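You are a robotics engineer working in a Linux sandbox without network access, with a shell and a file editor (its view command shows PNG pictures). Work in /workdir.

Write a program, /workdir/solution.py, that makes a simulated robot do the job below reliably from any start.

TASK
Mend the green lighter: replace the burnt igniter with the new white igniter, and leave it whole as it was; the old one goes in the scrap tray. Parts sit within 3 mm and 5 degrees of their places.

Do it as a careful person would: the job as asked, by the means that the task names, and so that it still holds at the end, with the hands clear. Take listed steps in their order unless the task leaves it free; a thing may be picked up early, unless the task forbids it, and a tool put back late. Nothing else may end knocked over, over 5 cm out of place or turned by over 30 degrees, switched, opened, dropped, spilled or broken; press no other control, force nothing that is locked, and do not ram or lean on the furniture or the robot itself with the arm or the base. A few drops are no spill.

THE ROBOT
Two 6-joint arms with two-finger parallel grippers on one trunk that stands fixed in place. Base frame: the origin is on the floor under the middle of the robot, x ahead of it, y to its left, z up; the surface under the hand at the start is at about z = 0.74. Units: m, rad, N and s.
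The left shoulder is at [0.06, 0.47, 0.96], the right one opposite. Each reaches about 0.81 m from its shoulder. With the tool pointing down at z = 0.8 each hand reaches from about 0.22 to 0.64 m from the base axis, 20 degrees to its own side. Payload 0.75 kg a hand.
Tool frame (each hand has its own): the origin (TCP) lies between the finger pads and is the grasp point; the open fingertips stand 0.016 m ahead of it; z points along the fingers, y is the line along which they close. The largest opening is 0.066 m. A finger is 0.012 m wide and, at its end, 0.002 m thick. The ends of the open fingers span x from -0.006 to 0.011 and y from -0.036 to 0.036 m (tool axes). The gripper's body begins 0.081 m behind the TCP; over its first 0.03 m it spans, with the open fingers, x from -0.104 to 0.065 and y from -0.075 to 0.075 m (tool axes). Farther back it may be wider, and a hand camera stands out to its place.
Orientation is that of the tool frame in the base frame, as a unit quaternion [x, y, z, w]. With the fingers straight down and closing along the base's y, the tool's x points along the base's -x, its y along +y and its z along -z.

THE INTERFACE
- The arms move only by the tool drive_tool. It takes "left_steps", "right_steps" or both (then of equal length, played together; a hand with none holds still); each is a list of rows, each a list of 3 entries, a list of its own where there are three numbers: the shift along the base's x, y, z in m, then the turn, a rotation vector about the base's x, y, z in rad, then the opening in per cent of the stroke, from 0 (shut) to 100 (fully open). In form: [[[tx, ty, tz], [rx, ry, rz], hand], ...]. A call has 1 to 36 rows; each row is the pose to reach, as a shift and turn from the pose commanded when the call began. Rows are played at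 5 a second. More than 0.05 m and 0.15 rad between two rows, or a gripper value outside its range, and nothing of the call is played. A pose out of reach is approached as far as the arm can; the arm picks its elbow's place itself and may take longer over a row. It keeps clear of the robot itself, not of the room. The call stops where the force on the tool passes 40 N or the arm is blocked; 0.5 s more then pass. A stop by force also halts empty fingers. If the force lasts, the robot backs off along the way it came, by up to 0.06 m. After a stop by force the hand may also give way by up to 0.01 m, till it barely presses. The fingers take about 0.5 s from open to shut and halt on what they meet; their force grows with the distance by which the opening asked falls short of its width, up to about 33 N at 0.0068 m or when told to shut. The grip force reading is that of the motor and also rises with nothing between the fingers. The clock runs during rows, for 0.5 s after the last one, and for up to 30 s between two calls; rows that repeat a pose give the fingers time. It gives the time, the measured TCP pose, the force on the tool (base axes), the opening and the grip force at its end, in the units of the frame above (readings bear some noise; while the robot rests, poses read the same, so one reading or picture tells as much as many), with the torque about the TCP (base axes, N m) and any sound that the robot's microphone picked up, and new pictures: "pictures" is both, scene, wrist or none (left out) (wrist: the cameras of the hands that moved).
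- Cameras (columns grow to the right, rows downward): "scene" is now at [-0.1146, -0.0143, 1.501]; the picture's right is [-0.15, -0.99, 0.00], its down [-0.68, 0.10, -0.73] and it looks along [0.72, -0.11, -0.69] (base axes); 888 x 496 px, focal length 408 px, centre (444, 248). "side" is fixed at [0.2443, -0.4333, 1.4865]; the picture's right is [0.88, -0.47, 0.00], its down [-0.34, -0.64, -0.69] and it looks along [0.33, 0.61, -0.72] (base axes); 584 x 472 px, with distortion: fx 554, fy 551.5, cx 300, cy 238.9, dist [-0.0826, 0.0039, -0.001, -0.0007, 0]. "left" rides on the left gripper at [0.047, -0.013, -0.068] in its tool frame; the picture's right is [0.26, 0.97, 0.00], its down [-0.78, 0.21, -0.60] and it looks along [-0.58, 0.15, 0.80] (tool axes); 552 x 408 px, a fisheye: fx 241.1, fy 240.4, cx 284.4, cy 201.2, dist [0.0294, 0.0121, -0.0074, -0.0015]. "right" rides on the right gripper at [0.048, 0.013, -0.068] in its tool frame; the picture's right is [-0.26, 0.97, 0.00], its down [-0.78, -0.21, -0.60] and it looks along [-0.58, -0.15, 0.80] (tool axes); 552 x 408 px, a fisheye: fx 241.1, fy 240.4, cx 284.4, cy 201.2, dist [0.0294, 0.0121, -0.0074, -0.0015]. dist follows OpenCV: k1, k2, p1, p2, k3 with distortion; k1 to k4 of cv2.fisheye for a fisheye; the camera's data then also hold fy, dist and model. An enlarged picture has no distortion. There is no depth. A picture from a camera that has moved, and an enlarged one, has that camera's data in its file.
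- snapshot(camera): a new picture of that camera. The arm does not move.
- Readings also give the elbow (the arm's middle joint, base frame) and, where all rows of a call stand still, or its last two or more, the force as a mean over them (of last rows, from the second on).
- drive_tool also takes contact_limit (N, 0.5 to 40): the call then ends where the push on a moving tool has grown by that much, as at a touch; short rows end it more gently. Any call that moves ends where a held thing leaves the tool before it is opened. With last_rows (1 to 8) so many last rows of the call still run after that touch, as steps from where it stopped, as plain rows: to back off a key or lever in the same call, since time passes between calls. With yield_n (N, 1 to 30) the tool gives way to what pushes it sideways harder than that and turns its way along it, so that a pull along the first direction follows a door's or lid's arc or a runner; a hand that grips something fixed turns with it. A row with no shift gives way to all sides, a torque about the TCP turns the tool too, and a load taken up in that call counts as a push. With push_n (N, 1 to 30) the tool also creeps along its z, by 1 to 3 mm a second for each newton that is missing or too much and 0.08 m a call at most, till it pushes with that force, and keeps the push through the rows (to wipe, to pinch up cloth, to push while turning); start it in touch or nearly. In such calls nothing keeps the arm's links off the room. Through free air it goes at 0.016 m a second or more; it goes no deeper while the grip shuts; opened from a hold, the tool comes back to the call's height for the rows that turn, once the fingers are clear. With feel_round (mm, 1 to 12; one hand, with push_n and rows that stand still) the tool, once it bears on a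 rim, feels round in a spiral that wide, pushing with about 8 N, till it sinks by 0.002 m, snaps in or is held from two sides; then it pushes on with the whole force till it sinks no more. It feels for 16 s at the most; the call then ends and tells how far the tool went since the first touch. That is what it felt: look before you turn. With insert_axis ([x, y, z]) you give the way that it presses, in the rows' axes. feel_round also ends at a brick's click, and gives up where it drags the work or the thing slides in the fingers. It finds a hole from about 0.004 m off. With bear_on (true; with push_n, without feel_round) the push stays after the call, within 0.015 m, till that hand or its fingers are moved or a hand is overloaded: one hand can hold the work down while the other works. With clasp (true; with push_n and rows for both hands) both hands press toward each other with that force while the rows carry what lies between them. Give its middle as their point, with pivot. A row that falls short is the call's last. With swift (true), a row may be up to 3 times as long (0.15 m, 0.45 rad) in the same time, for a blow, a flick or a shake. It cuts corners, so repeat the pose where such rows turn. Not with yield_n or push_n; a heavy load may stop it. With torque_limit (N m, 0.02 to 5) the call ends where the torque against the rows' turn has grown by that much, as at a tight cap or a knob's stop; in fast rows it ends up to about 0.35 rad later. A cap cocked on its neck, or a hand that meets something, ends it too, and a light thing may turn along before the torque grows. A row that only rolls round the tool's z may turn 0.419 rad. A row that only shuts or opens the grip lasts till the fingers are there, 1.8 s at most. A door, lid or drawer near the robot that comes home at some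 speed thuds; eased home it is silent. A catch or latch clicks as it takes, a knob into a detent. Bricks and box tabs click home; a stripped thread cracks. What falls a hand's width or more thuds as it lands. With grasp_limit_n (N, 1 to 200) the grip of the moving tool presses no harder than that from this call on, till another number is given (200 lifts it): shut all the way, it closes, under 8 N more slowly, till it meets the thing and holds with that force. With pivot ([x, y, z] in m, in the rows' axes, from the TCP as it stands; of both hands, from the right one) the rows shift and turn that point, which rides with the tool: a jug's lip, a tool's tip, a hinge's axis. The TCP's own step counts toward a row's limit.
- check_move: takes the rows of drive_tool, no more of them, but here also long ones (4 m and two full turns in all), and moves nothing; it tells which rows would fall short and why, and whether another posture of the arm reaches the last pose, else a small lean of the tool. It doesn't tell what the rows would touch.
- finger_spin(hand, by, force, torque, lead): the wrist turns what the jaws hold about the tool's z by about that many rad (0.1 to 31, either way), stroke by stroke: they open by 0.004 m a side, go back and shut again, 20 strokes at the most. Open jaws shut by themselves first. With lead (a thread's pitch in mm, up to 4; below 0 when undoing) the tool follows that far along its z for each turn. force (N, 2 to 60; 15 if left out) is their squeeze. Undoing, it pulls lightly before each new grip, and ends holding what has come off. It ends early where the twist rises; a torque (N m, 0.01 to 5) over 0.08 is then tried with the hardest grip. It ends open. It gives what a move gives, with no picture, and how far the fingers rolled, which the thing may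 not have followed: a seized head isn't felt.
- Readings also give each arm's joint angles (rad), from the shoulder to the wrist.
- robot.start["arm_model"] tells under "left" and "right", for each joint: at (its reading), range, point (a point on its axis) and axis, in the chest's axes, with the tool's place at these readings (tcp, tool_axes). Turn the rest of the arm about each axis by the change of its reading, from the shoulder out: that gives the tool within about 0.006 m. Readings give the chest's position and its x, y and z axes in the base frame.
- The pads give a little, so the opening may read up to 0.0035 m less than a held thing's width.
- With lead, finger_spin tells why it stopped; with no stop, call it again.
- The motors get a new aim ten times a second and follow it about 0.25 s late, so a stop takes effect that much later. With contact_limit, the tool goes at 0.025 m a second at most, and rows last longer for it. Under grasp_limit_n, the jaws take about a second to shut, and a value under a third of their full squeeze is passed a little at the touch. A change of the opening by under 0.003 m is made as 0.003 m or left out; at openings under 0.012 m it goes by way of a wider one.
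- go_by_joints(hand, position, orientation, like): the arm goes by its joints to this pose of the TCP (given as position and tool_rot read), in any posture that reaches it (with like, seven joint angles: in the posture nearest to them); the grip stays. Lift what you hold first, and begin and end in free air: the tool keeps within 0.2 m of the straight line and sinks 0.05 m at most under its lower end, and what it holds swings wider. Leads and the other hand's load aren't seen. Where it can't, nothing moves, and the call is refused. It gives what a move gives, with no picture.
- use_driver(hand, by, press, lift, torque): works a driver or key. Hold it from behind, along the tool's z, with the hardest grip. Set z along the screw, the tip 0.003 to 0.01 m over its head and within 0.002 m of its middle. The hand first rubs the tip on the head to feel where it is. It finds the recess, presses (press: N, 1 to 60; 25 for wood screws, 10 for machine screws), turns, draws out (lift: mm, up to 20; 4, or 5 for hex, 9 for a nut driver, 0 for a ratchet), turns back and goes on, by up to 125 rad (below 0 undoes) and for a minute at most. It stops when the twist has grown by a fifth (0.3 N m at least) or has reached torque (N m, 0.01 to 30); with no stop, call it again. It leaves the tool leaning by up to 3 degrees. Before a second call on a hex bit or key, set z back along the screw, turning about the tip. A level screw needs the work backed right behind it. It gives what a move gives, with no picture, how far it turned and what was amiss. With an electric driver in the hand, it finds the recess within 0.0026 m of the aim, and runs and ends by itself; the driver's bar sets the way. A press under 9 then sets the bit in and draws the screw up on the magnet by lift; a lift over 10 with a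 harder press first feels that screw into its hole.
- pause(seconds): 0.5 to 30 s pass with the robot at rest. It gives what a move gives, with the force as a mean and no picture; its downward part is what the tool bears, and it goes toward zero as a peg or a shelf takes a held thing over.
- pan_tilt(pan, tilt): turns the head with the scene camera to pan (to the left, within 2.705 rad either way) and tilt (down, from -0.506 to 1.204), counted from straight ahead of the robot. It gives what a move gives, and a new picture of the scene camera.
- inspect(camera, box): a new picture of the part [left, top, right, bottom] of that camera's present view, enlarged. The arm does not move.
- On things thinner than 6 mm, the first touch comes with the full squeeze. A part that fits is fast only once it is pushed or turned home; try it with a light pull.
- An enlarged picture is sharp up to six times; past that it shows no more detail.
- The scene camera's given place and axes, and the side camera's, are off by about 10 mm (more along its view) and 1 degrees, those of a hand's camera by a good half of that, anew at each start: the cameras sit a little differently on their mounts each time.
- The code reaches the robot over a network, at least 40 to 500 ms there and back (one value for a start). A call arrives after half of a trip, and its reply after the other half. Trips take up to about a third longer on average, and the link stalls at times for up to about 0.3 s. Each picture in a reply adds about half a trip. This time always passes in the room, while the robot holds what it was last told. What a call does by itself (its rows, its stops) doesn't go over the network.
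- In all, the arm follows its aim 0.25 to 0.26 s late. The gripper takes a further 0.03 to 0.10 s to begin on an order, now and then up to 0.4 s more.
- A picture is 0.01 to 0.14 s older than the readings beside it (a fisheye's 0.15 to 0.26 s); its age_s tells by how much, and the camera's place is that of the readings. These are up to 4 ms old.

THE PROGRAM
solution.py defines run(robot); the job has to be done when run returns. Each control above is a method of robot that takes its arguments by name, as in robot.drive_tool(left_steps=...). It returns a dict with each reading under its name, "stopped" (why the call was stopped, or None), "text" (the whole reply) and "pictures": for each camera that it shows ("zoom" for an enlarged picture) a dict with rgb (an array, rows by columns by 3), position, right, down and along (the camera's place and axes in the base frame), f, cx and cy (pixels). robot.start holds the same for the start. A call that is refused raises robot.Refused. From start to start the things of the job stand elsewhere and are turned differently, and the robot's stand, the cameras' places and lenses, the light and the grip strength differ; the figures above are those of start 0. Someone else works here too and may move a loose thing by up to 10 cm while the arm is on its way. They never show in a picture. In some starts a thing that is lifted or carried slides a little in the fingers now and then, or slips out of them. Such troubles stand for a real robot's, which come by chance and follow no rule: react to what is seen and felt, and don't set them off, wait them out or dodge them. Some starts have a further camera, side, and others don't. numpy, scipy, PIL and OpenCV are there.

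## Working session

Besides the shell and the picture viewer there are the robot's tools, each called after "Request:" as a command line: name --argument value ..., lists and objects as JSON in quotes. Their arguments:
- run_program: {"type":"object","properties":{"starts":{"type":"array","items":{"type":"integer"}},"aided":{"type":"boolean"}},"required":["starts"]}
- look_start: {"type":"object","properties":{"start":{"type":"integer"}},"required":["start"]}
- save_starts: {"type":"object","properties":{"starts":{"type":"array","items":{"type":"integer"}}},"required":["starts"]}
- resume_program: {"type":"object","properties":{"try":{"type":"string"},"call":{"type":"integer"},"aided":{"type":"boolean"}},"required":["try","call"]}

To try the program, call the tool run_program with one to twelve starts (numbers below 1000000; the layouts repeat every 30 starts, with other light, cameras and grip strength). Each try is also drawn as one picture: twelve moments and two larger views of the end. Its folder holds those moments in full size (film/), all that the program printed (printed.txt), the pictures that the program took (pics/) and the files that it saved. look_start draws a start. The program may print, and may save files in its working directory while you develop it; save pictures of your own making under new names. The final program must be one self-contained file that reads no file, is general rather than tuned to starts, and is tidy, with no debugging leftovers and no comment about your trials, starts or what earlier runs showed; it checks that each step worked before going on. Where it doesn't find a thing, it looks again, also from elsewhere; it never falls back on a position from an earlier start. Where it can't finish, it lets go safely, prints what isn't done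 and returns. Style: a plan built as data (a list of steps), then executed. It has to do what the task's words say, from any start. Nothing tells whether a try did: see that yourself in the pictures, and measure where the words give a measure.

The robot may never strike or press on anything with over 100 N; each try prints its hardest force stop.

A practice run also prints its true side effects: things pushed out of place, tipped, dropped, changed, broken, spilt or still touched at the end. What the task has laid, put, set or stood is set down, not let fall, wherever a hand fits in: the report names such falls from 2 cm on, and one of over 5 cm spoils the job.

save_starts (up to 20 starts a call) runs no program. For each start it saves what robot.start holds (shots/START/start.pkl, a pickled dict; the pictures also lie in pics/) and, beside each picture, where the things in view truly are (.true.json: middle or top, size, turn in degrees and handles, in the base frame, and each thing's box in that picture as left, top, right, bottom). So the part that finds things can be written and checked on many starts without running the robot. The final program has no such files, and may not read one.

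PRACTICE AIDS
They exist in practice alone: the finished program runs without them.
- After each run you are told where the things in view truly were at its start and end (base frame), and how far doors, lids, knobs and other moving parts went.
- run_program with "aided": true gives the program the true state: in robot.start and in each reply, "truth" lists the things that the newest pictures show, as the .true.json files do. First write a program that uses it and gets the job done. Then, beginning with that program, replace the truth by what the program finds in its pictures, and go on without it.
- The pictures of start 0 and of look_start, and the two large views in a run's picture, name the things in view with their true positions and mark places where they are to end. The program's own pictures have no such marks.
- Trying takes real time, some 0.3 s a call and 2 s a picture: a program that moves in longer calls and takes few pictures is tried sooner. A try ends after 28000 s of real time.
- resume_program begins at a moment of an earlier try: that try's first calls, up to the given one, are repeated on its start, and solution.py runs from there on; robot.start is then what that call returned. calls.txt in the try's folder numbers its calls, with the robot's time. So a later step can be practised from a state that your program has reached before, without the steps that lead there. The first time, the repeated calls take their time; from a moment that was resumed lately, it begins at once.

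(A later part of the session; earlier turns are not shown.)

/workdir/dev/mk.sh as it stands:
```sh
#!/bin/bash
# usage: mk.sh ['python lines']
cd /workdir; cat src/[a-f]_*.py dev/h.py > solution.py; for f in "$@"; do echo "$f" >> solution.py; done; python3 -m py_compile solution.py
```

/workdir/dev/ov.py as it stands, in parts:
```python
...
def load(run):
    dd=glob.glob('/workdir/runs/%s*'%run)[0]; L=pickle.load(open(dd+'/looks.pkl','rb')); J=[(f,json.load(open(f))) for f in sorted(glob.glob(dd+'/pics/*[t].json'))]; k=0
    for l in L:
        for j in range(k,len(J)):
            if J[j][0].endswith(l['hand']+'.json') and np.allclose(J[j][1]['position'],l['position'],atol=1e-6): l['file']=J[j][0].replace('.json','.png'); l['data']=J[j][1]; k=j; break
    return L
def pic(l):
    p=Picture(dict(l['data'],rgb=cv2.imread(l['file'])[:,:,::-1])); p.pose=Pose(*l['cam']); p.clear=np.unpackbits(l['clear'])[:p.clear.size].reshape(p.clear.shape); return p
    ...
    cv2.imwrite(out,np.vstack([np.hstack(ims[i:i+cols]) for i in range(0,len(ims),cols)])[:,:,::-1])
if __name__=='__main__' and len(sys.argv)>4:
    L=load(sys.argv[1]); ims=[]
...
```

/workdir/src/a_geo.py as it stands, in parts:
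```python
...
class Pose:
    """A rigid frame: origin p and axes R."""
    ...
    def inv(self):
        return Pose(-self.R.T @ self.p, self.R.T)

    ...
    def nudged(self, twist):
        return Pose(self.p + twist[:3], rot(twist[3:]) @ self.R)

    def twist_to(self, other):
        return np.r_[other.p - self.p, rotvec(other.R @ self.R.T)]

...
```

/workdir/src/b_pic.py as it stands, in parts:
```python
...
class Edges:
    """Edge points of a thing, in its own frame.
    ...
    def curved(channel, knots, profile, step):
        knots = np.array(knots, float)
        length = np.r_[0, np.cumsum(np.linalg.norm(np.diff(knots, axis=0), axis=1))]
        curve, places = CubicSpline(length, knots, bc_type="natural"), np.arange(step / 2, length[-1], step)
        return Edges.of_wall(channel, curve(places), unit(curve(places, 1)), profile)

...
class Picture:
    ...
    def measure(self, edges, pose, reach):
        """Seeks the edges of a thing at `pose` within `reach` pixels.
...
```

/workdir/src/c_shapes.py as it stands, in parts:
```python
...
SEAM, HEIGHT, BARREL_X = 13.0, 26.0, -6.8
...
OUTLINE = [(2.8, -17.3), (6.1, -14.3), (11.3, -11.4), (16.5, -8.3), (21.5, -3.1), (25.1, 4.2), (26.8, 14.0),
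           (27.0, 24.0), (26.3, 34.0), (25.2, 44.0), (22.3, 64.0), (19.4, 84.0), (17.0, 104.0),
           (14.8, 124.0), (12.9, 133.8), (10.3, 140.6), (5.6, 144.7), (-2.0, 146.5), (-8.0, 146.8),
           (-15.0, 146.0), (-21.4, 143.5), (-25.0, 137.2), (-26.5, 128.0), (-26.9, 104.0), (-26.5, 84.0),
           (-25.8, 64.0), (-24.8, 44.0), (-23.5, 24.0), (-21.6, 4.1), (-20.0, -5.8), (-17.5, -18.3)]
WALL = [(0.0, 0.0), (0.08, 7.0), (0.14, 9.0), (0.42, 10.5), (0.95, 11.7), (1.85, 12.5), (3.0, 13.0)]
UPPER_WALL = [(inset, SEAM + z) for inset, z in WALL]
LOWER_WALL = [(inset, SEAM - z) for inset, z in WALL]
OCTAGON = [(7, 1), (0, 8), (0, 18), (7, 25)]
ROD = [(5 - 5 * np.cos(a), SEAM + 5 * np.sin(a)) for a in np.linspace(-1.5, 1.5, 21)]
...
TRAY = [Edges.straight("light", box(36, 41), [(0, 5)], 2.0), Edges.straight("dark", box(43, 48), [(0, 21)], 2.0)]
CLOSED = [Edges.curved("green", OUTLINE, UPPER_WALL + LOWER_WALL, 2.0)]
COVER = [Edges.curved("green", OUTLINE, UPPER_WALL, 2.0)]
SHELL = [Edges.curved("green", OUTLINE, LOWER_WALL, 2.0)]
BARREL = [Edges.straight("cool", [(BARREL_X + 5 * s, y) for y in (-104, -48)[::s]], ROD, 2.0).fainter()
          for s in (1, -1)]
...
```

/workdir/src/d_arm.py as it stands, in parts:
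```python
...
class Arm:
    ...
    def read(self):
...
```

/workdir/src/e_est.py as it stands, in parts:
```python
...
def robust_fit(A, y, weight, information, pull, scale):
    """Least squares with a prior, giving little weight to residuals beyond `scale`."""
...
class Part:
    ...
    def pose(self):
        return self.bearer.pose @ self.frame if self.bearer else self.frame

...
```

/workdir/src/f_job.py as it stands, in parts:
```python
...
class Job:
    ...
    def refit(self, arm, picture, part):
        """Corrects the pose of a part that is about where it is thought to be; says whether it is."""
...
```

View /tmp/m.png

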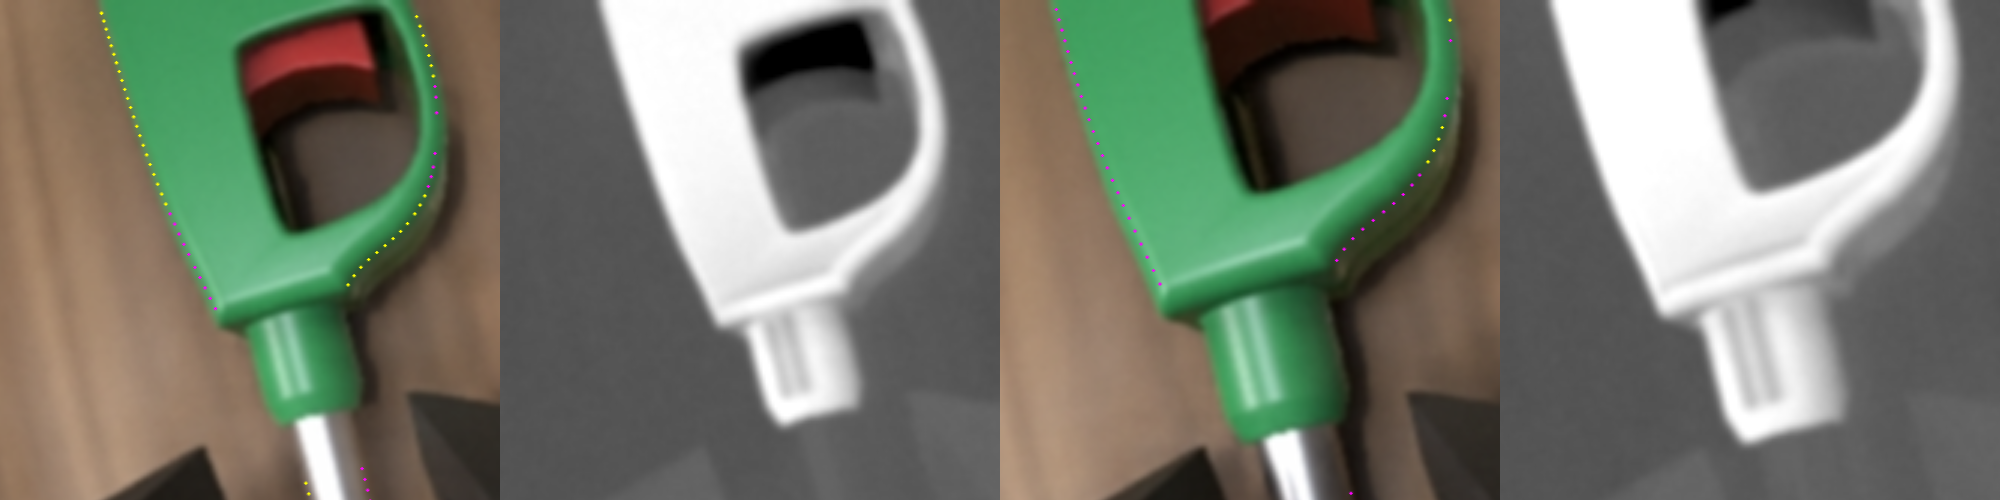

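```bash
cd /workdir; cat > dev/refit.py <<'E'
exec(open('/workdir/dev/ov.py').read().replace("__name__=='__main__'","False"))
def free_fit(p,shape,pose,sig=(.004,.004,.001,.004,.004,.03),reach=6):
    info=np.diag(1/np.array(sig)**2); p0=pose
    for r in [r for r in (11,8,6,4,3) if r<=reach]+[2,2]:
        ms=[p.measure(e,pose,r) for e in shape]; X,sl,off,f=map(np.concatenate,zip(*ms)); A=np.c_[sl,np.cross(X-pose.p,sl)]
        x,_=robust_fit(A,off,f*1.0,info,info@pose.twist_to(p0),r); pose=pose.nudged(x)
    res=A@x-off; g=f&(np.abs(res)<1)
    return pose,g.mean() if len(g) else 0,np.sqrt(np.mean(res[g]**2)) if g.any() else 0,len(g)
E
python3 - <<'E'
exec(open('dev/refit.py').read())
RIM=[(i,SEAM+z) for i,z in WALL[1:]]
for run in ('040_start0','040_start1','039_start0'):
    L=load(run); seen=set()
    for i,l in enumerate(L):
        if l['part']!='lighter' or l['n'] in seen: continue
        seen.add(l['n']); sh=l['shape'][0]; closed=sh[1][...,2].max()>0.02
        if run[:3]=='039' and closed: continue
        p=pic(l); P=Pose(*l['pose']); out=[]
        for m in ((CLOSED,[Edges.curved('green',OUTLINE,RIM,2.0)]) if closed else (SHELL,[Edges.curved('green',OUTLINE,[(0,13),(0,12)],2.0)])):
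            q,s,rms,n=free_fit(p,m,P); out.append('%.2f %.2f n%d %s'%(s,rms,n,np.round(P.twist_to(q)[:3]*1e3,1)))
        if l['hand']=='right' or i%3==0: print(run[2:],i,l['hand'][0],np.round(P.inv()(p.pose.p)*1e3),*out,sep='  ')
E
```

```text
0_start0  6  l  [  8.  45. 159.]  0.99 0.14 n184 [ 0.  0. -0.]  0.99 0.14 n184 [ 0.  0. -0.]
0_start0  12  l  [  8.  43. 110.]  0.99 0.30 n163 [ 0.  0. -0.]  0.99 0.30 n163 [ 0.  0. -0.]
0_start0  24  l  [  8.  43. 110.]  0.99 0.18 n184 [-0. -0. -0.]  0.99 0.18 n184 [-0. -0. -0.]
0_start0  26  r  [  6. -35. 148.]  0.77 0.23 n60 [-4.8  1.4 -0.1]  0.65 0.21 n63 [-4.4 -1.1 -0.1]
0_start0  29  r  [ 12. -29. 138.]  0.89 0.24 n62 [-0.3 -0.2 -0.2]  1.00 0.19 n64 [-0.  -2.  -0.2]
0_start0  31  r  [ 10. -30. 109.]  0.87 0.33 n52 [-0.1 -0.1  0.4]  1.00 0.23 n55 [ 0.  -2.5 -0.2]
0_start0  33  l  [  8.  43. 110.]  1.00 0.22 n158 [-0.  -0.1 -0. ]  1.00 0.23 n158 [-0.  -0.1 -0. ]
0_start0  36  r  [ 18.  29. 200.]  0.99 0.12 n174 [-0. -0. -0.]  0.99 0.12 n174 [-0. -0. -0.]
0_start0  37  r  [ 11. -45. 161.]  0.89 0.25 n73 [-0.4 -0.   0. ]  1.00 0.19 n76 [-0.1 -3.1 -0. ]
0_start0  39  r  [ 10. -45. 137.]  0.85 0.30 n59 [-0.4 -0.2  0.2]  1.00 0.21 n62 [-0.1 -3.7 -0.2]
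0_start0  41  r  [ 10. -43. 109.]  0.76 0.28 n42 [-1.1  0.3  0.1]  1.00 0.23 n47 [-0.6 -4.2  0.2]
0_start0  45  r  [ 16.  33. 203.]  0.99 0.12 n184 [-0.1 -0.  -0. ]  0.99 0.12 n184 [-0.1 -0.  -0. ]
0_start0  46  r  [ 12. -46. 162.]  0.92 0.30 n74 [-0.4  0.   0. ]  1.00 0.16 n77 [-0.1 -3.1 -0.2]
0_start0  48  r  [ 10. -45. 135.]  0.85 0.32 n55 [-0.4 -0.2  0.3]  1.00 0.22 n59 [-0.1 -3.8 -0.1]
0_start0  50  r  [ 10. -45. 108.]  0.80 0.33 n40 [-0.9  0.4  0. ]  0.98 0.18 n44 [-0.3 -4.4  0.3]
0_start1  6  l  [ 11.  48. 146.]  0.99 0.14 n184 [-0.  -0.  -0.1]  0.99 0.14 n184 [-0.  -0.  -0.1]
0_start1  12  l  [11. 47. 99.]  0.99 0.22 n165 [0. 0. 0.]  0.99 0.23 n165 [0. 0. 0.]
0_start1  27  l  [11. 47. 98.]  1.00 0.19 n164 [-0.  0. -0.]  1.00 0.19 n164 [-0. -0. -0.]
0_start1  29  r  [ -1. -26. 133.]  0.67 0.15 n63 [-4.  -2.4 -0. ]  0.51 0.50 n68 [-4.7 -3.9 -0.8]
0_start1  32  r  [  5. -19. 123.]  0.94 0.25 n64 [-0.1 -0.4 -0.1]  1.00 0.20 n64 [-0.1 -0.4 -0.1]
0_start1  34  r  [  4. -20.  97.]  0.86 0.36 n56 [-0.2  0.   0. ]  0.98 0.29 n57 [-0.1 -0.6 -0.2]
0_start1  36  l  [10. 49. 98.]  1.00 0.23 n146 [ 0. -0.  0.]  1.00 0.23 n146 [ 0. -0.  0.]
0_start1  39  r  [ 12.  37. 186.]  0.99 0.16 n182 [-0.1 -0.  -0. ]  0.99 0.16 n182 [-0.1 -0.  -0. ]
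0_start1  40  r  [  5. -33. 147.]  0.89 0.30 n76 [-0.3 -0.1  0.1]  1.00 0.18 n78 [-0.1 -1.8  0.1]
0_start1  42  r  [  5. -35. 123.]  0.83 0.34 n59 [-0.8 -0.3  0.3]  1.00 0.22 n62 [-0.6 -2.6  0.1]
0_start1  45  r  [  3. -35.  95.]  0.70 0.34 n40 [-0.9 -0.5  0.2]  1.00 0.26 n43 [-0.6 -3.2  0. ]
0_start1  49  r  [  9.  42. 189.]  0.99 0.14 n184 [-0.1 -0.  -0. ]  0.99 0.14 n184 [-0.1 -0.  -0. ]
0_start1  50  r  [  4. -33. 148.]  0.90 0.28 n78 [-0.3 -0.1  0.1]  1.00 0.20 n79 [-0.1 -1.8  0.1]
0_start1  52  r  [  3. -35. 122.]  0.82 0.34 n57 [-1.1  0.   0.2]  1.00 0.26 n60 [-0.8 -2.4  0. ]
0_start1  55  r  [  4. -33.  97.]  0.70 0.28 n44 [-0.2 -0.4  0.6]  0.98 0.29 n47 [ 0.  -2.9  0.2]
9_start0  63  r  [  9.  33. 146.]  0.99 0.10 n120 [ 0.1 -0.  -0. ]  0.99 0.10 n120 [ 0.1 -0.  -0. ]
9_start0  64  r  [ 19.  32. 167.]  0.99 0.08 n143 [ 0.1 -0.   0.1]  0.99 0.08 n143 [ 0.1 -0.   0.1]
9_start0  66  r  [ 20.  30. 144.]  0.99 0.09 n134 [ 0.1  0.  -0.3]  0.99 0.09 n134 [ 0.1  0.  -0.3]
9_start0  68  r  [ 18.  30. 118.]  0.99 0.13 n105 [ 0.2  0.1 -0.1]  0.99 0.13 n105 [ 0.2  0.1 -0.1]
9_start0  77  r  [ 22.  57. 162.]  0.99 0.12 n184 [ 0.  0. -0.]  0.99 0.12 n184 [ 0.  0. -0.]
9_start0  78  r  [ 22.  62. 144.]  0.99 0.11 n126 [ 0.1  0.  -0. ]  0.99 0.11 n126 [ 0.1  0.  -0. ]
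9_start0  80  r  [ 22.  63. 117.]  0.99 0.15 n104 [ 0.3 -0.  -0.1]  0.99 0.15 n104 [ 0.3 -0.  -0.1]
```

```bash
cd /workdir; cat > dev/sub.py <<'E'
def sub(f,*pairs):
    f='/workdir/src/'+f if '/' not in f else f
    s=open(f).read()
    for a,b in pairs:
        assert s.count(a)==1,(f,a,s.count(a)); s=s.replace(a,b)
    open(f,'w').write(s)
def between(f,a,b,new):
    f='/workdir/src/'+f; s=open(f).read(); assert s.count(a)==1,(a,s.count(a)); i=s.index(a); j=s.index(b,i); open(f,'w').write(s[:i]+new+s[j:])
E
python3 - <<'E'
exec(open('dev/sub.py').read())
between('c_shapes.py','WALL = [(0.0, 0.0)','OCTAGON =','''RIM = [(0.08, 20.0), (0.14, 22.0), (0.42, 23.5), (0.95, 24.7), (1.85, 25.5), (3.0, 26.0)]
''')
between('c_shapes.py','CLOSED = [','BARREL = [','''COVER = [Edges.curved("green", OUTLINE, RIM, 2.0)]
SHELL = [Edges.curved("green", OUTLINE, [(0, SEAM - 1), (0, SEAM)], 2.0)]
''')
s=open('src/f_job.py').read().replace('CLOSED','COVER'); open('src/f_job.py','w').write(s)
E
bash dev/mk.sh 'ATTEMPTS=2'
```

```text
(no output)
```

Request:
run_program --starts '[0,1]' --aided true

```text
start 0: the program ran to its end; ended at 284 s after 234 calls; force stops 0; side effects: gl shell was pushed out of place; picture: runs/041_start0/film.png
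truly, at the start (base frame, m): white igniter middle [0.485, 0.285, 0.757], turned -90.0 degrees; red trigger middle [0.574, 0.172, 0.764], turned -90.0 degrees; green case cover middle [0.572, 0.202, 0.771], turned -90.0 degrees; nose collar middle [0.565, 0.116, 0.764], turned 88.0 degrees; scrap tray top [0.485, -0.135, 0.755], turned -90.0 degrees; scrap tray middle [0.485, -0.135, 0.762], turned -90.0 degrees; green lighter middle [0.572, 0.146, 0.76], turned -90.0 degrees; gas lighter board middle [0.555, 0.12, 0.745], turned -90.0 degrees
truly, at the end (base frame, m): gas tank middle [0.364, 0.067, 0.752], turned -93.0 degrees; white igniter middle [0.374, 0.022, 0.755], turned -93.0 degrees; red trigger middle [0.246, -0.015, 0.747], turned -90.0 degrees; green case cover middle [0.358, 0.242, 0.746], turned -90.0 degrees; nose collar middle [0.351, -0.162, 0.752], turned -1.0 degrees; burnt igniter middle [0.49, -0.128, 0.761], turned -89.0 degrees; scrap tray top [0.485, -0.135, 0.755], turned -90.0 degrees; scrap tray middle [0.485, -0.135, 0.762], turned -90.0 degrees; green lighter middle [0.364, -0.042, 0.749], turned -93.0 degrees; gas lighter board middle [0.555, 0.12, 0.745], turned -90.0 degrees
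TROUBLE 8 call 204 the trigger isn't where it should be
TROUBLE 8 call 230 the trigger isn't between the jaws
NOT DONE 8
0@0 1@12 2@36 3@77 4@106 5@118 6@143 7@168 8@197 cpu 28

start 1: the program ran to its end; ended at 457 s after 326 calls; force stops 0; side effects: gl shell was pushed out of place; picture: runs/041_start1/film.png
truly, at the start (base frame, m): white igniter middle [0.485, 0.284, 0.757], turned -90.0 degrees; green case cover middle [0.572, 0.202, 0.771], turned -90.0 degrees; nose collar middle [0.565, 0.116, 0.764], turned 88.0 degrees; scrap tray top [0.485, -0.135, 0.755], turned -90.0 degrees; scrap tray middle [0.485, -0.135, 0.762], turned -90.0 degrees; green lighter middle [0.572, 0.146, 0.76], turned -90.0 degrees; gas lighter board middle [0.555, 0.12, 0.745], turned -90.0 degrees
truly, at the end (base frame, m): gas tank middle [0.368, 0.067, 0.752], turned -92.0 degrees; white igniter middle [0.379, 0.022, 0.755], turned -92.0 degrees; red trigger middle [0.297, -0.066, 0.747], turned -91.0 degrees; green case cover middle [0.358, 0.24, 0.746], turned -90.0 degrees; nose collar middle [0.356, -0.165, 0.752], turned -2.0 degrees; burnt igniter middle [0.489, -0.13, 0.761], turned -90.0 degrees; scrap tray top [0.485, -0.135, 0.755], turned -90.0 degrees; scrap tray middle [0.485, -0.135, 0.762], turned -90.0 degrees; green lighter middle [0.37, -0.042, 0.749], turned -92.0 degrees; gas lighter board middle [0.555, 0.12, 0.745], turned -90.0 degrees
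TROUBLE 8 call 222 the trigger isn't where it should be
TROUBLE 8 call 318 the trigger doesn't go into its seat
NOT DONE 8
0@0 1@12 2@36 3@77 4@107 5@119 6@148 7@172 8@217 cpu 29
```

```bash
cd /workdir; sed -n '/=== 7/,$p' runs/041_start0/log.txt | grep -v "board r" | head -88| cut -c1-150 | sed 's/ F\[[^]]*\]//; s/ e\[[^]]*\]//; s/tipd\[[^]]*\]//'
```

```text
=== 7 fit the new igniter (call 168)
  #169 t213 R n12 tip[335.3 -296.7 913.5] w21.8  miss [5.3 3.3 13.5 0.6 -1.5 -0.0] 
  #170 t215 L n8 tip[480.5 317.1 833.3] w65.7  miss [-4.6 1.6 -13.8 0.2 1.5 -0.0] 
    seek new igniter 0.86 [483.5 284.4 751.0][0.0 0.0 0.0]
    fit[79] #171 L new igniter r4 ok 0.85 n105 chi0 d[-0.2 0.1 -0.1 0.0 -0.0 0.2]  [483.4 284.5 751.0][0.0 -0.0 0.2]
  #172 t218 L n3 tip[483.1 285.2 809.1] w22.3  miss [-0.3 1.7 1.3 0.3 0.1 0.0] 
    fit[80] #173 L new igniter r4 ok 1.00 n123 chi0 d[0.5 0.1 0.0 0.0 -0.0 -1.2]  [483.7 284.5 751.0][0.0 -0.0 -1.0]
  #174 t220 L n3 tip[483.8 283.3 784.7] w22.3  miss [0.2 -0.1 0.9 -0.1 -0.1 0.2] 
    fit[82] #175 L new igniter r4 ok 0.93 n115 chi0 d[-0.4 0.4 -0.1 0.0 -0.0 -0.0]  [483.2 284.8 751.0][0.0 -0.0 -1.1]
  #176 t221 L n2 tip[482.0 284.1 770.7] w22.3  miss [-1.4 0.5 -0.1 0.1 -0.3 0.3] 
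  #177 t222 L n2 tip[482.6 284.3 760.6] w22.3  miss [-0.8 0.8 -1.2 -0.0 0.3 -0.0] 
  #178 t223 L n2 tip[483.8 284.0 757.1] w22.3  miss [0.4 0.4 -0.7 -0.0 0.1 0.3] 
    fit[84] #179 L new igniter r4 ok 0.93 n114 chi0 d[-0.2 -0.2 -0.3 0.0 -0.0 0.5]  [483.3 284.3 751.0][0.0 -0.0 -0.5]
  #180 t225 L n5 tip[483.9 282.9 757.6] w10.7 
    fit[86] #181 L new igniter(held) r4 ok 0.92 n80 chi2 d[0.8 -0.7 -0.4 0.7 -0.0 -1.1]  [484.0 283.6 750.6][0.7 -0.0 -1.5]
  #182 t226 L n2 tip[485.7 283.3 763.6] w10.7  miss [1.7 0.4 2.1 0.2 -0.4 -0.0] touch
  #183 t227 L n2 tip[486.3 282.8 772.0] w10.7  miss [2.3 -0.2 2.5 0.1 -0.6 -0.0] touch
  #184 t228 L n2 tip[484.3 283.3 793.5] w10.7  miss [0.3 0.4 1.6 0.2 -0.2 -0.3] 
  #185 t231 L n12 tip[361.4 58.9 840.1] w10.7  miss [-0.5 -0.7 -2.4 0.7 0.5 -0.2] 
    seek lighter 0.88 [359.5 -45.2 740.0][0.0 0.0 -3.8]
    fit[89] #186 L lighter r4 ok 0.99 n125 chi2 d[-1.0 4.0 1.2 -0.0 0.0 -0.3]  [358.8 -41.8 740.0][0.0 0.0 -4.1]
  #187 t233 L n4 tip[369.5 21.6 792.0] w10.7  miss [0.1 1.4 0.0 0.3 -0.0 0.3] 
    fit[90] #188 L new igniter(held) r4 ok 0.91 n79 chi0 d[0.0 0.1 0.0 0.5 -0.2 0.0]  [369.6 22.3 785.1][0.8 -0.2 -3.8]
    fit[91] #188 L lighter r4 ok 0.99 n108 chi0 d[0.4 0.4 -0.3 0.0 0.0 0.1]  [359.2 -41.6 740.0][0.0 0.0 -4.0]
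  #189 t234 L n2 tip[370.6 20.5 770.1] w10.7  miss [1.1 0.1 1.1 -0.2 -0.5 0.0] 
    fit[93] #190 L new igniter(held) r4 ok 0.75 n65 chi0 d[0.0 0.0 -0.1 0.3 -0.2 0.0]  [370.8 21.1 763.0][0.1 -0.7 -4.0]
    fit[94] #190 L lighter r4 ok 0.99 n110 chi1 d[-0.2 0.3 -0.5 0.0 0.0 0.0]  [358.9 -41.4 740.0][0.0 0.0 -4.0]
  #191 t236 L n2 tip[370.0 21.2 761.3] w10.7  miss [0.6 0.6 -0.8 -0.1 0.1 0.3] 
  #192 t237 L n2 tip[368.6 21.5 756.3] w10.7  miss [-0.9 0.9 -1.2 0.3 0.0 0.0] touch
  #193 t238 L n2 tip[369.8 19.8 756.2] w10.7  miss [0.3 -0.8 1.2 -0.0 -0.0 -0.1] touch
  #194 t240 L n5 tip[370.0 20.1 756.1] w21.8 
  #195 t241 L n2 tip[370.8 20.2 767.8] w21.8  miss [0.9 0.1 -0.3 0.0 -0.1 -0.0] touch
  #196 t242 L n3 tip[370.0 19.3 792.7] w21.8  miss [0.1 -0.7 -0.3 0.1 0.0 -0.2] 
    fit[96] #197 L lighter r4 ok 0.99 n133 chi2 d[0.7 -1.0 0.3 -0.0 -0.0 0.3]  [359.5 -42.2 740.0][0.0 0.0 -3.7]
    fit[97] #197 L new igniter r4 ok 0.75 n92 chi0 d[0.7 -0.4 0.0 -0.0 -0.1 -0.3]  [370.1 20.9 749.0][-0.0 -0.0 -4.3]
   TRUTH white ign [374 22 755] y-93 t0 | red trigg [300 -67 747] y-89 t0 | green cas [358 242 746] y-90 t0 | nose coll [351 -162 752] y-1 t90 | scrap
   off [0.4 0.3 0.0][-0.0 -0.0 -0.6]
=== 8 fit the trigger (call 197)
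  #198 t246 L n15 tip[333.9 335.9 911.1] w21.8  miss [3.9 -4.1 11.1 -1.1 -2.2 -0.3] 
  #199 t249 R n10 tip[293.1 -109.0 827.1] w65.9  miss [-2.5 -7.5 -10.5 -1.9 0.6 -0.1] 
    seek trigger 0.93 [292.3 -90.8 734.0][0.0 0.0 0.0]
    fit[99] #200 R trigger r4 ok 0.70 n88 chi0 d[0.6 -1.1 0.5 0.0 -0.0 -0.1]  [293.2 -91.7 734.0][0.0 -0.0 -0.1]
  #201 t252 R n4 tip[295.7 -62.5 797.9] w40.9  miss [-0.0 -1.8 -2.7 -0.6 0.1 -0.4] 
    fit[100] #202 R trigger r4 ok 0.90 n112 chi1 d[-0.1 0.6 0.5 0.0 -0.0 -0.1]  [293.2 -91.4 734.0][0.0 -0.0 -0.3]
  #203 t253 R n2 tip[296.5 -62.0 776.1] w40.9  miss [0.6 -1.6 -0.4 -0.5 -0.3 -0.2] 
    fit[102] #204 R trigger r4 NO 0.00 n0 chi0 d[0.0 -0.0 0.0 -0.0 -0.0 -0.0]  
    fit[103] #204 R trigger r11 NO 0.00 n0 chi0 d[0.0 -0.0 0.0 -0.0 -0.0 -0.0]  
    fit[104] #204 R trigger r24 NO 0.00 n0 chi0 d[0.0 -0.0 0.0 -0.0 -0.0 -0.0]  
   TRUTH white ign [374 22 755] y-93 t0 | red trigg [246 -15 747] y-90 t0 | green cas [358 242 746] y-90 t0 | nose coll [351 -162 752] y-1 t90 | scrap
!!! TROUBLE the trigger isn't where it should be
  #205 t255 R n5 tip[296.7 -61.9 775.2] w52.9 
  #206 t256 R n2 tip[297.9 -60.8 788.6] w52.9  miss [1.2 1.2 1.5 0.4 -0.4 -0.2] touch
  #207 t257 R n2 tip[297.7 -59.8 797.3] w52.9  miss [1.0 2.2 2.1 0.5 -0.3 0.2] 
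=== 8 fit the trigger (call 207)
  #208 t258 R n4 tip[296.0 -96.8 842.3] w65.9  miss [0.2 4.5 4.8 0.8 -0.3 0.2] 
    seek trigger 0.89 [238.2 -37.8 734.0][0.0 0.0 0.0]
    fit[106] #209 R trigger r4 ok 0.78 n97 chi1 d[1.3 -2.2 -1.1 -0.1 -0.1 -0.5]  [239.1 -39.1 734.0][-0.0 0.0 -0.5]
  #210 t262 R n6 tip[240.9 -13.1 794.1] w40.9  miss [-0.9 -4.9 -6.3 -0.9 0.5 0.0] 
    fit[107] #211 R trigger r4 ok 0.89 n111 chi1 d[-0.8 0.2 0.8 0.1 -0.1 -0.4]  [238.9 -39.3 734.0][0.0 -0.0 -1.0]
  #212 t263 R n2 tip[243.0 -9.9 775.8] w40.9  miss [1.1 -1.5 -0.7 -0.3 -0.1 -0.2] 
    fit[109] #213 R trigger r4 ok 0.94 n117 chi0 d[-0.1 -0.1 0.1 0.0 -0.0 -0.1]  [238.8 -39.5 734.0][0.0 -0.0 -1.1]
  #214 t264 R n2 tip[242.4 -9.8 763.3] w40.9  miss [0.6 -1.3 -0.2 -0.4 -0.0 -0.0] 
  #215 t265 R n2 tip[242.8 -9.6 762.1] w40.9  miss [0.9 -1.0 7.7 -0.3 -0.1 0.0] 
  #216 t266 R n2 tip[242.9 -9.5 761.8] w40.9  miss [1.0 -0.9 11.3 -0.3 -0.2 -0.0] 
    fit[111] #217 R trigger r4 ok 0.96 n120 chi0 d[0.3 0.2 0.0 0.0 0.0 0.0]  [239.1 -39.3 734.0][0.0 -0.0 -1.1]
  #218 t267 R n2 tip[241.1 -10.2 762.1] w40.9  miss [-1.0 -1.8 -1.4 -0.5 0.3 -0.3] 
  #219 t268 R n2 tip[243.9 -8.3 760.4] w40.9  miss [1.8 0.1 5.9 0.1 -0.6 -0.1] 
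  #220 t268 R n2 tip[244.1 -8.2 760.2] w40.9  miss [2.0 0.2 9.7 0.1 -0.6 -0.1] 
    fit[113] #221 R trigger r4 ok 0.95 n119 chi0 d[-0.1 -0.5 -0.1 0.0 0.0 0.2]  [239.0 -39.8 734.0][0.0 -0.0 -0.9]
  #222 t270 R n2 tip[240.4 -5.7 764.4] w40.9  miss [-1.5 3.2 0.9 0.4 0.6 0.4] 
  #223 t270 R n2 tip[242.4 -8.0 762.3] w40.9  miss [0.5 0.9 7.8 0.4 -0.2 0.1] 
  #224 t271 R n2 tip[242.4 -8.3 761.9] w40.9  miss [0.5 0.5 11.4 0.4 -0.2 0.0] 
    fit[115] #225 R trigger r4 ok 0.88 n110 chi0 d[0.1 0.2 0.1 0.0 -0.0 0.0]  [239.1 -39.7 734.0][0.0 -0.0 -0.8]
  #226 t272 R n2 tip[237.9 -11.4 761.1] w40.9  miss [-4.1 -2.6 -2.4 -0.9 0.9 0.7] 
  #227 t273 R n2 tip[240.4 -11.5 759.3] w40.9  miss [-1.5 -2.7 4.8 -0.2 -0.2 0.1] 
  #228 t274 R n2 tip[240.4 -11.7 759.1] w40.9  miss [-1.6 -2.9 8.6 -0.2 -0.2 0.1] 
    fit[117] #229 R trigger r4 ok 0.98 n123 chi0 d[0.0 0.1 0.0 0.0 0.0 -0.1]  [239.1 -39.6 734.0][0.0 0.0 -0.9]
  #230 t276 R n5 tip[241.1 -12.8 758.5] w0.0 
   TRUTH white ign [374 22 755] y-93 t0 | red trigg [246 -15 747] y-90 t0 | green cas [358 242 746] y-90 t0 | nose coll [351 -162 752] y-1 t90 | scrap
!!! TROUBLE the trigger isn't between the jaws
  #231 t278 R n5 tip[239.8 -11.7 758.7] w12.0 
  #232 t279 R n2 tip[238.5 -7.9 773.3] w12.0  miss [-1.3 3.8 2.6 0.2 0.6 0.4] touch
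  #233 t280 R n2 tip[231.9 -7.7 793.6] w12.0  miss [-7.9 4.0 0.6 0.3 2.4 0.9] 
  #234 t284 R n15 tip[352.2 -267.6 941.0] w12.0  miss [22.2 32.4 41.0 7.3 -1.7 1.6] 
```

```bash
cd /workdir; python3 dev/ov.py 041_start0 3 1.2 106f 109f 111f; sed -n '/=== 8/,$p' runs/041_start1/log.txt | grep -v "board r" | head -90| cut -c1-150 | sed 's/ e\[[^]]*\]//; s/tipd\[[^]]*\]//' | awk 'NR<=12 || NR>46'; tail -3 runs/041_start0/log.txt
```

```text
=== 8 fit the trigger (call 217)
  #218 t321 L n15 tip[334.7 335.6 909.2] F[8 -3 -2] w21.8  miss [4.7 -4.4 9.2 -1.0 -2.1 -0.2] 
  #219 t324 R n10 tip[295.1 -107.9 825.0] F[-4 -6 2] w66.0  miss [-1.8 -8.7 -12.6 -2.3 0.8 -0.1] 
    seek trigger 0.93 [294.5 -90.1 734.0][0.0 0.0 0.0]
    fit[109] #220 R trigger r4 ok 0.73 n91 chi0 d[-0.3 -0.9 0.3 -0.0 0.0 -0.4]  [294.4 -90.8 734.0][0.0 0.0 -0.4]
  #221 t327 R n4 tip[298.0 -62.4 798.0] F[-4 -6 3] w41.0  miss [0.9 -2.6 -2.5 -0.8 -0.1 -0.3] 
    fit[110] #222 R trigger r4 NO 0.00 n0 chi0 d[0.0 0.0 0.0 0.0 0.0 -0.0]  
    fit[111] #222 R trigger r11 NO 0.00 n0 chi0 d[0.0 0.0 0.0 0.0 0.0 -0.0]  
    fit[112] #222 R trigger r24 NO 0.00 n0 chi0 d[0.0 0.0 0.0 0.0 0.0 -0.0]  
   TRUTH white ign [374 19 755] y-93 t0 | green cas [358 240 746] y-90 t0 | nose coll [352 -166 752] y-1 t90 | scrap tra [485 -135 762] y-90 t0 | gree
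!!! TROUBLE the trigger isn't where it should be
=== 8 fit the trigger (call 222)
  #253 t366 R n2 tip[371.5 -11.1 762.8] F[-6 -8 7] w29.7  miss [1.4 0.9 2.8 0.2 -0.2 0.0] touch
  #254 t367 R n2 tip[372.0 -10.7 762.7] F[2 0 10] w29.7  miss [1.9 1.4 5.4 0.3 -0.4 -0.1] touch
  #255 t368 R n2 tip[371.3 -12.0 764.8] F[5 4 -7] w29.7  miss [-0.7 -1.3 -1.9 -0.5 0.1 -0.1] touch
  #256 t370 R n2 tip[372.4 -9.6 775.1] F[0 0 -6] w29.7  miss [0.3 1.1 0.4 0.1 0.2 -0.4] touch
  #257 t371 R n2 tip[372.6 -9.7 796.8] F[-1 -1 -5] w29.7  miss [0.6 1.0 -0.7 0.2 0.1 0.0] 
  #258 t372 R n2 tip[371.5 -11.3 798.2] F[7 9 -5] w29.7  miss [1.4 0.8 0.9 0.1 -0.3 0.3] 
    fit[131] #259 R trigger(held) r4 ok 0.81 n79 chi0 d[-0.0 -0.1 0.0 -0.1 0.0 -0.1]  [367.7 -42.4 779.8][-0.0 -0.3 -2.7]
    fit[132] #259 R lighter r4 ok 1.00 n115 chi2 d[1.5 0.7 -0.1 0.0 -0.1 0.1]  [367.4 -42.5 740.0][-0.0 -0.0 -2.9]
  #260 t374 R n3 tip[370.8 -13.9 772.3] F[-4 -4 2] w29.7  miss [-0.9 -2.5 -2.1 -0.2 0.2 -0.1] 
    fit[134] #261 R trigger(held) r4 ok 0.79 n77 chi0 d[-0.0 -0.1 -0.0 -0.2 0.1 -0.0]  [366.7 -45.1 754.0][-0.4 0.2 -3.0]
    fit[135] #261 R lighter r4 ok 0.99 n104 chi0 d[0.2 -0.1 -0.0 -0.0 0.0 -0.0]  [367.9 -42.5 740.0][-0.0 -0.0 -2.9]
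  #262 t376 R n2 tip[370.7 -12.7 767.2] F[-6 -8 4] w29.7  miss [-1.0 -1.3 -0.3 -0.4 0.2 -0.1] 
  #263 t377 R n2 tip[372.9 -9.8 775.6] F[-1 -1 -5] w29.7  miss [1.2 1.6 1.1 0.2 0.0 -0.4] 
  #264 t379 R n2 tip[371.5 -12.6 766.9] F[-3 -3 2] w29.7  miss [-0.2 -1.2 -0.6 0.0 -0.1 -0.2] 
  #265 t380 R n2 tip[372.1 -11.7 775.2] F[-1 0 -6] w29.7  miss [0.4 -0.2 0.7 -0.0 -0.1 0.0] 
  #266 t381 R n2 tip[371.7 -11.4 768.4] F[-4 -5 3] w29.7  miss [0.0 0.1 1.0 0.0 0.1 0.1] 
  #267 t382 R n2 tip[371.6 -11.7 763.8] F[2 0 3] w29.7  miss [-0.1 -0.2 1.0 0.1 -0.0 0.1] touch
  #268 t384 R n2 tip[371.9 -11.2 763.0] F[-6 -8 5] w29.7  miss [0.3 0.3 2.9 0.0 -0.0 -0.0] touch
  #269 t385 R n2 tip[372.4 -10.4 763.0] F[-6 -8 10] w29.7  miss [0.7 1.0 5.5 0.2 -0.1 -0.1] touch
  #270 t386 R n2 tip[373.3 -8.7 769.0] F[4 5 -6] w29.7  miss [1.0 1.7 2.0 0.3 -0.4 -0.0] touch
  #271 t388 R n2 tip[373.2 -10.7 775.8] F[0 1 -5] w29.7  miss [0.8 -0.3 0.8 0.0 -0.0 -0.0] touch
  #272 t389 R n2 tip[372.9 -9.5 798.1] F[0 0 -6] w29.7  miss [0.5 1.0 0.4 -0.0 -0.0 0.0] 
  #273 t390 R n2 tip[372.0 -10.0 798.5] F[3 4 -4] w29.7  miss [0.4 1.5 1.0 0.3 -0.2 0.2] 
    fit[137] #274 R trigger(held) r4 ok 0.74 n73 chi0 d[-0.0 0.0 0.1 -0.0 0.0 -0.0]  [368.1 -41.0 779.9][0.2 -0.1 -2.8]
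    fit[138] #274 R lighter r4 ok 1.00 n116 chi3 d[1.1 1.4 -0.1 0.0 -0.1 0.2]  [368.6 -41.3 740.0][-0.0 -0.0 -2.7]
  #275 t392 R n3 tip[372.2 -11.3 773.4] F[2 2 2] w29.7  miss [-0.8 -1.1 -0.9 0.0 -0.0 0.1] 
    fit[140] #276 R trigger(held) r4 ok 0.80 n78 chi0 d[-0.0 -0.1 -0.1 -0.1 0.1 -0.0]  [368.4 -42.4 754.9][-0.1 0.1 -2.7]
    fit[141] #276 R lighter r4 ok 0.99 n106 chi0 d[0.1 -0.2 0.2 -0.0 -0.0 -0.2]  [369.2 -41.5 740.0][-0.0 -0.0 -3.0]
  #277 t394 R n2 tip[373.3 -11.7 766.0] F[-3 -3 4] w29.7  miss [0.2 -1.2 -1.5 -0.3 -0.0 -0.1] 
  #278 t395 R n2 tip[374.0 -10.9 774.6] F[0 1 -5] w29.7  miss [1.0 -0.4 0.1 -0.1 -0.3 -0.0] 
  #279 t396 R n2 tip[374.2 -9.9 769.1] F[-1 -2 2] w29.7  miss [1.1 0.5 1.6 0.2 -0.3 -0.0] 
  #280 t398 R n2 tip[373.3 -10.3 774.6] F[0 1 -5] w29.7  miss [0.3 0.1 0.1 -0.1 0.1 0.1] 
  #281 t399 R n2 tip[372.0 -11.3 766.5] F[1 3 3] w29.7  miss [-1.0 -0.9 -1.0 0.0 0.4 -0.2] 
  #282 t400 R n2 tip[374.1 -11.4 774.8] F[-1 0 -5] w29.7  miss [1.0 -1.0 0.3 0.0 -0.2 -0.3] 
  #283 t401 R n2 tip[373.5 -9.8 768.7] F[-2 -3 3] w29.7  miss [0.5 0.7 1.2 0.3 -0.2 0.2] 
  #284 t402 R n2 tip[371.9 -9.9 774.5] F[2 1 -5] w29.7  miss [-1.1 0.5 -0.0 -0.0 0.1 0.3] 
  #285 t404 R n2 tip[372.7 -11.9 765.0] F[-1 0 6] w29.7  miss [-0.4 -1.5 2.2 -0.2 0.1 -0.2] touch
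  #286 t405 R n2 tip[373.0 -10.7 763.2] F[-5 -8 6] w29.7  miss [-0.0 -0.3 3.1 -0.1 0.2 -0.3] touch
  #287 t406 R n2 tip[373.7 -9.9 762.8] F[-7 -9 10] w29.7  miss [0.6 0.5 5.3 0.0 0.1 -0.4] touch
  #288 t408 R n2 tip[372.4 -10.5 765.6] F[4 4 -5] w29.7  miss [-1.3 -0.6 -1.1 -0.4 0.3 -0.0] touch
  #289 t409 R n2 tip[373.6 -10.2 773.5] F[0 2 -6] w29.7  miss [-0.1 -0.3 -1.2 -0.1 0.1 0.2] touch
  #290 t410 R n2 tip[374.3 -9.8 796.7] F[-1 -1 -6] w29.7  miss [0.6 0.1 -0.8 -0.3 0.2 0.1] 
  #291 t411 R n2 tip[373.6 -9.5 798.9] F[8 9 -3] w29.7  miss [0.5 0.9 1.4 0.0 0.0 -0.3] 
    fit[143] #292 R trigger(held) r4 ok 0.79 n77 chi0 d[-0.0 -0.0 0.0 -0.1 0.1 -0.0]  [369.4 -40.6 780.5][-0.1 0.1 -3.2]
  #232 t279 R n2 tip[238.5 -7.9 773.3] F[0 -1 -7] w12.0  e[-16 157 -18 291 -119 -292] miss [-1.3 3.8 2.6 0.2 0.6 0.4] touch
  #233 t280 R n2 tip[231.9 -7.7 793.6] F[1 3 -6] w12.0  e[-15 151 1 233 -132 -244] miss [-7.9 4.0 0.6 0.3 2.4 0.9] 
  #234 t284 R n15 tip[352.2 -267.6 941.0] F[1 2 -6] w12.0  e[-22 140 105 118 -209 -204] miss [22.2 32.4 41.0 7.3 -1.7 1.6] 
```

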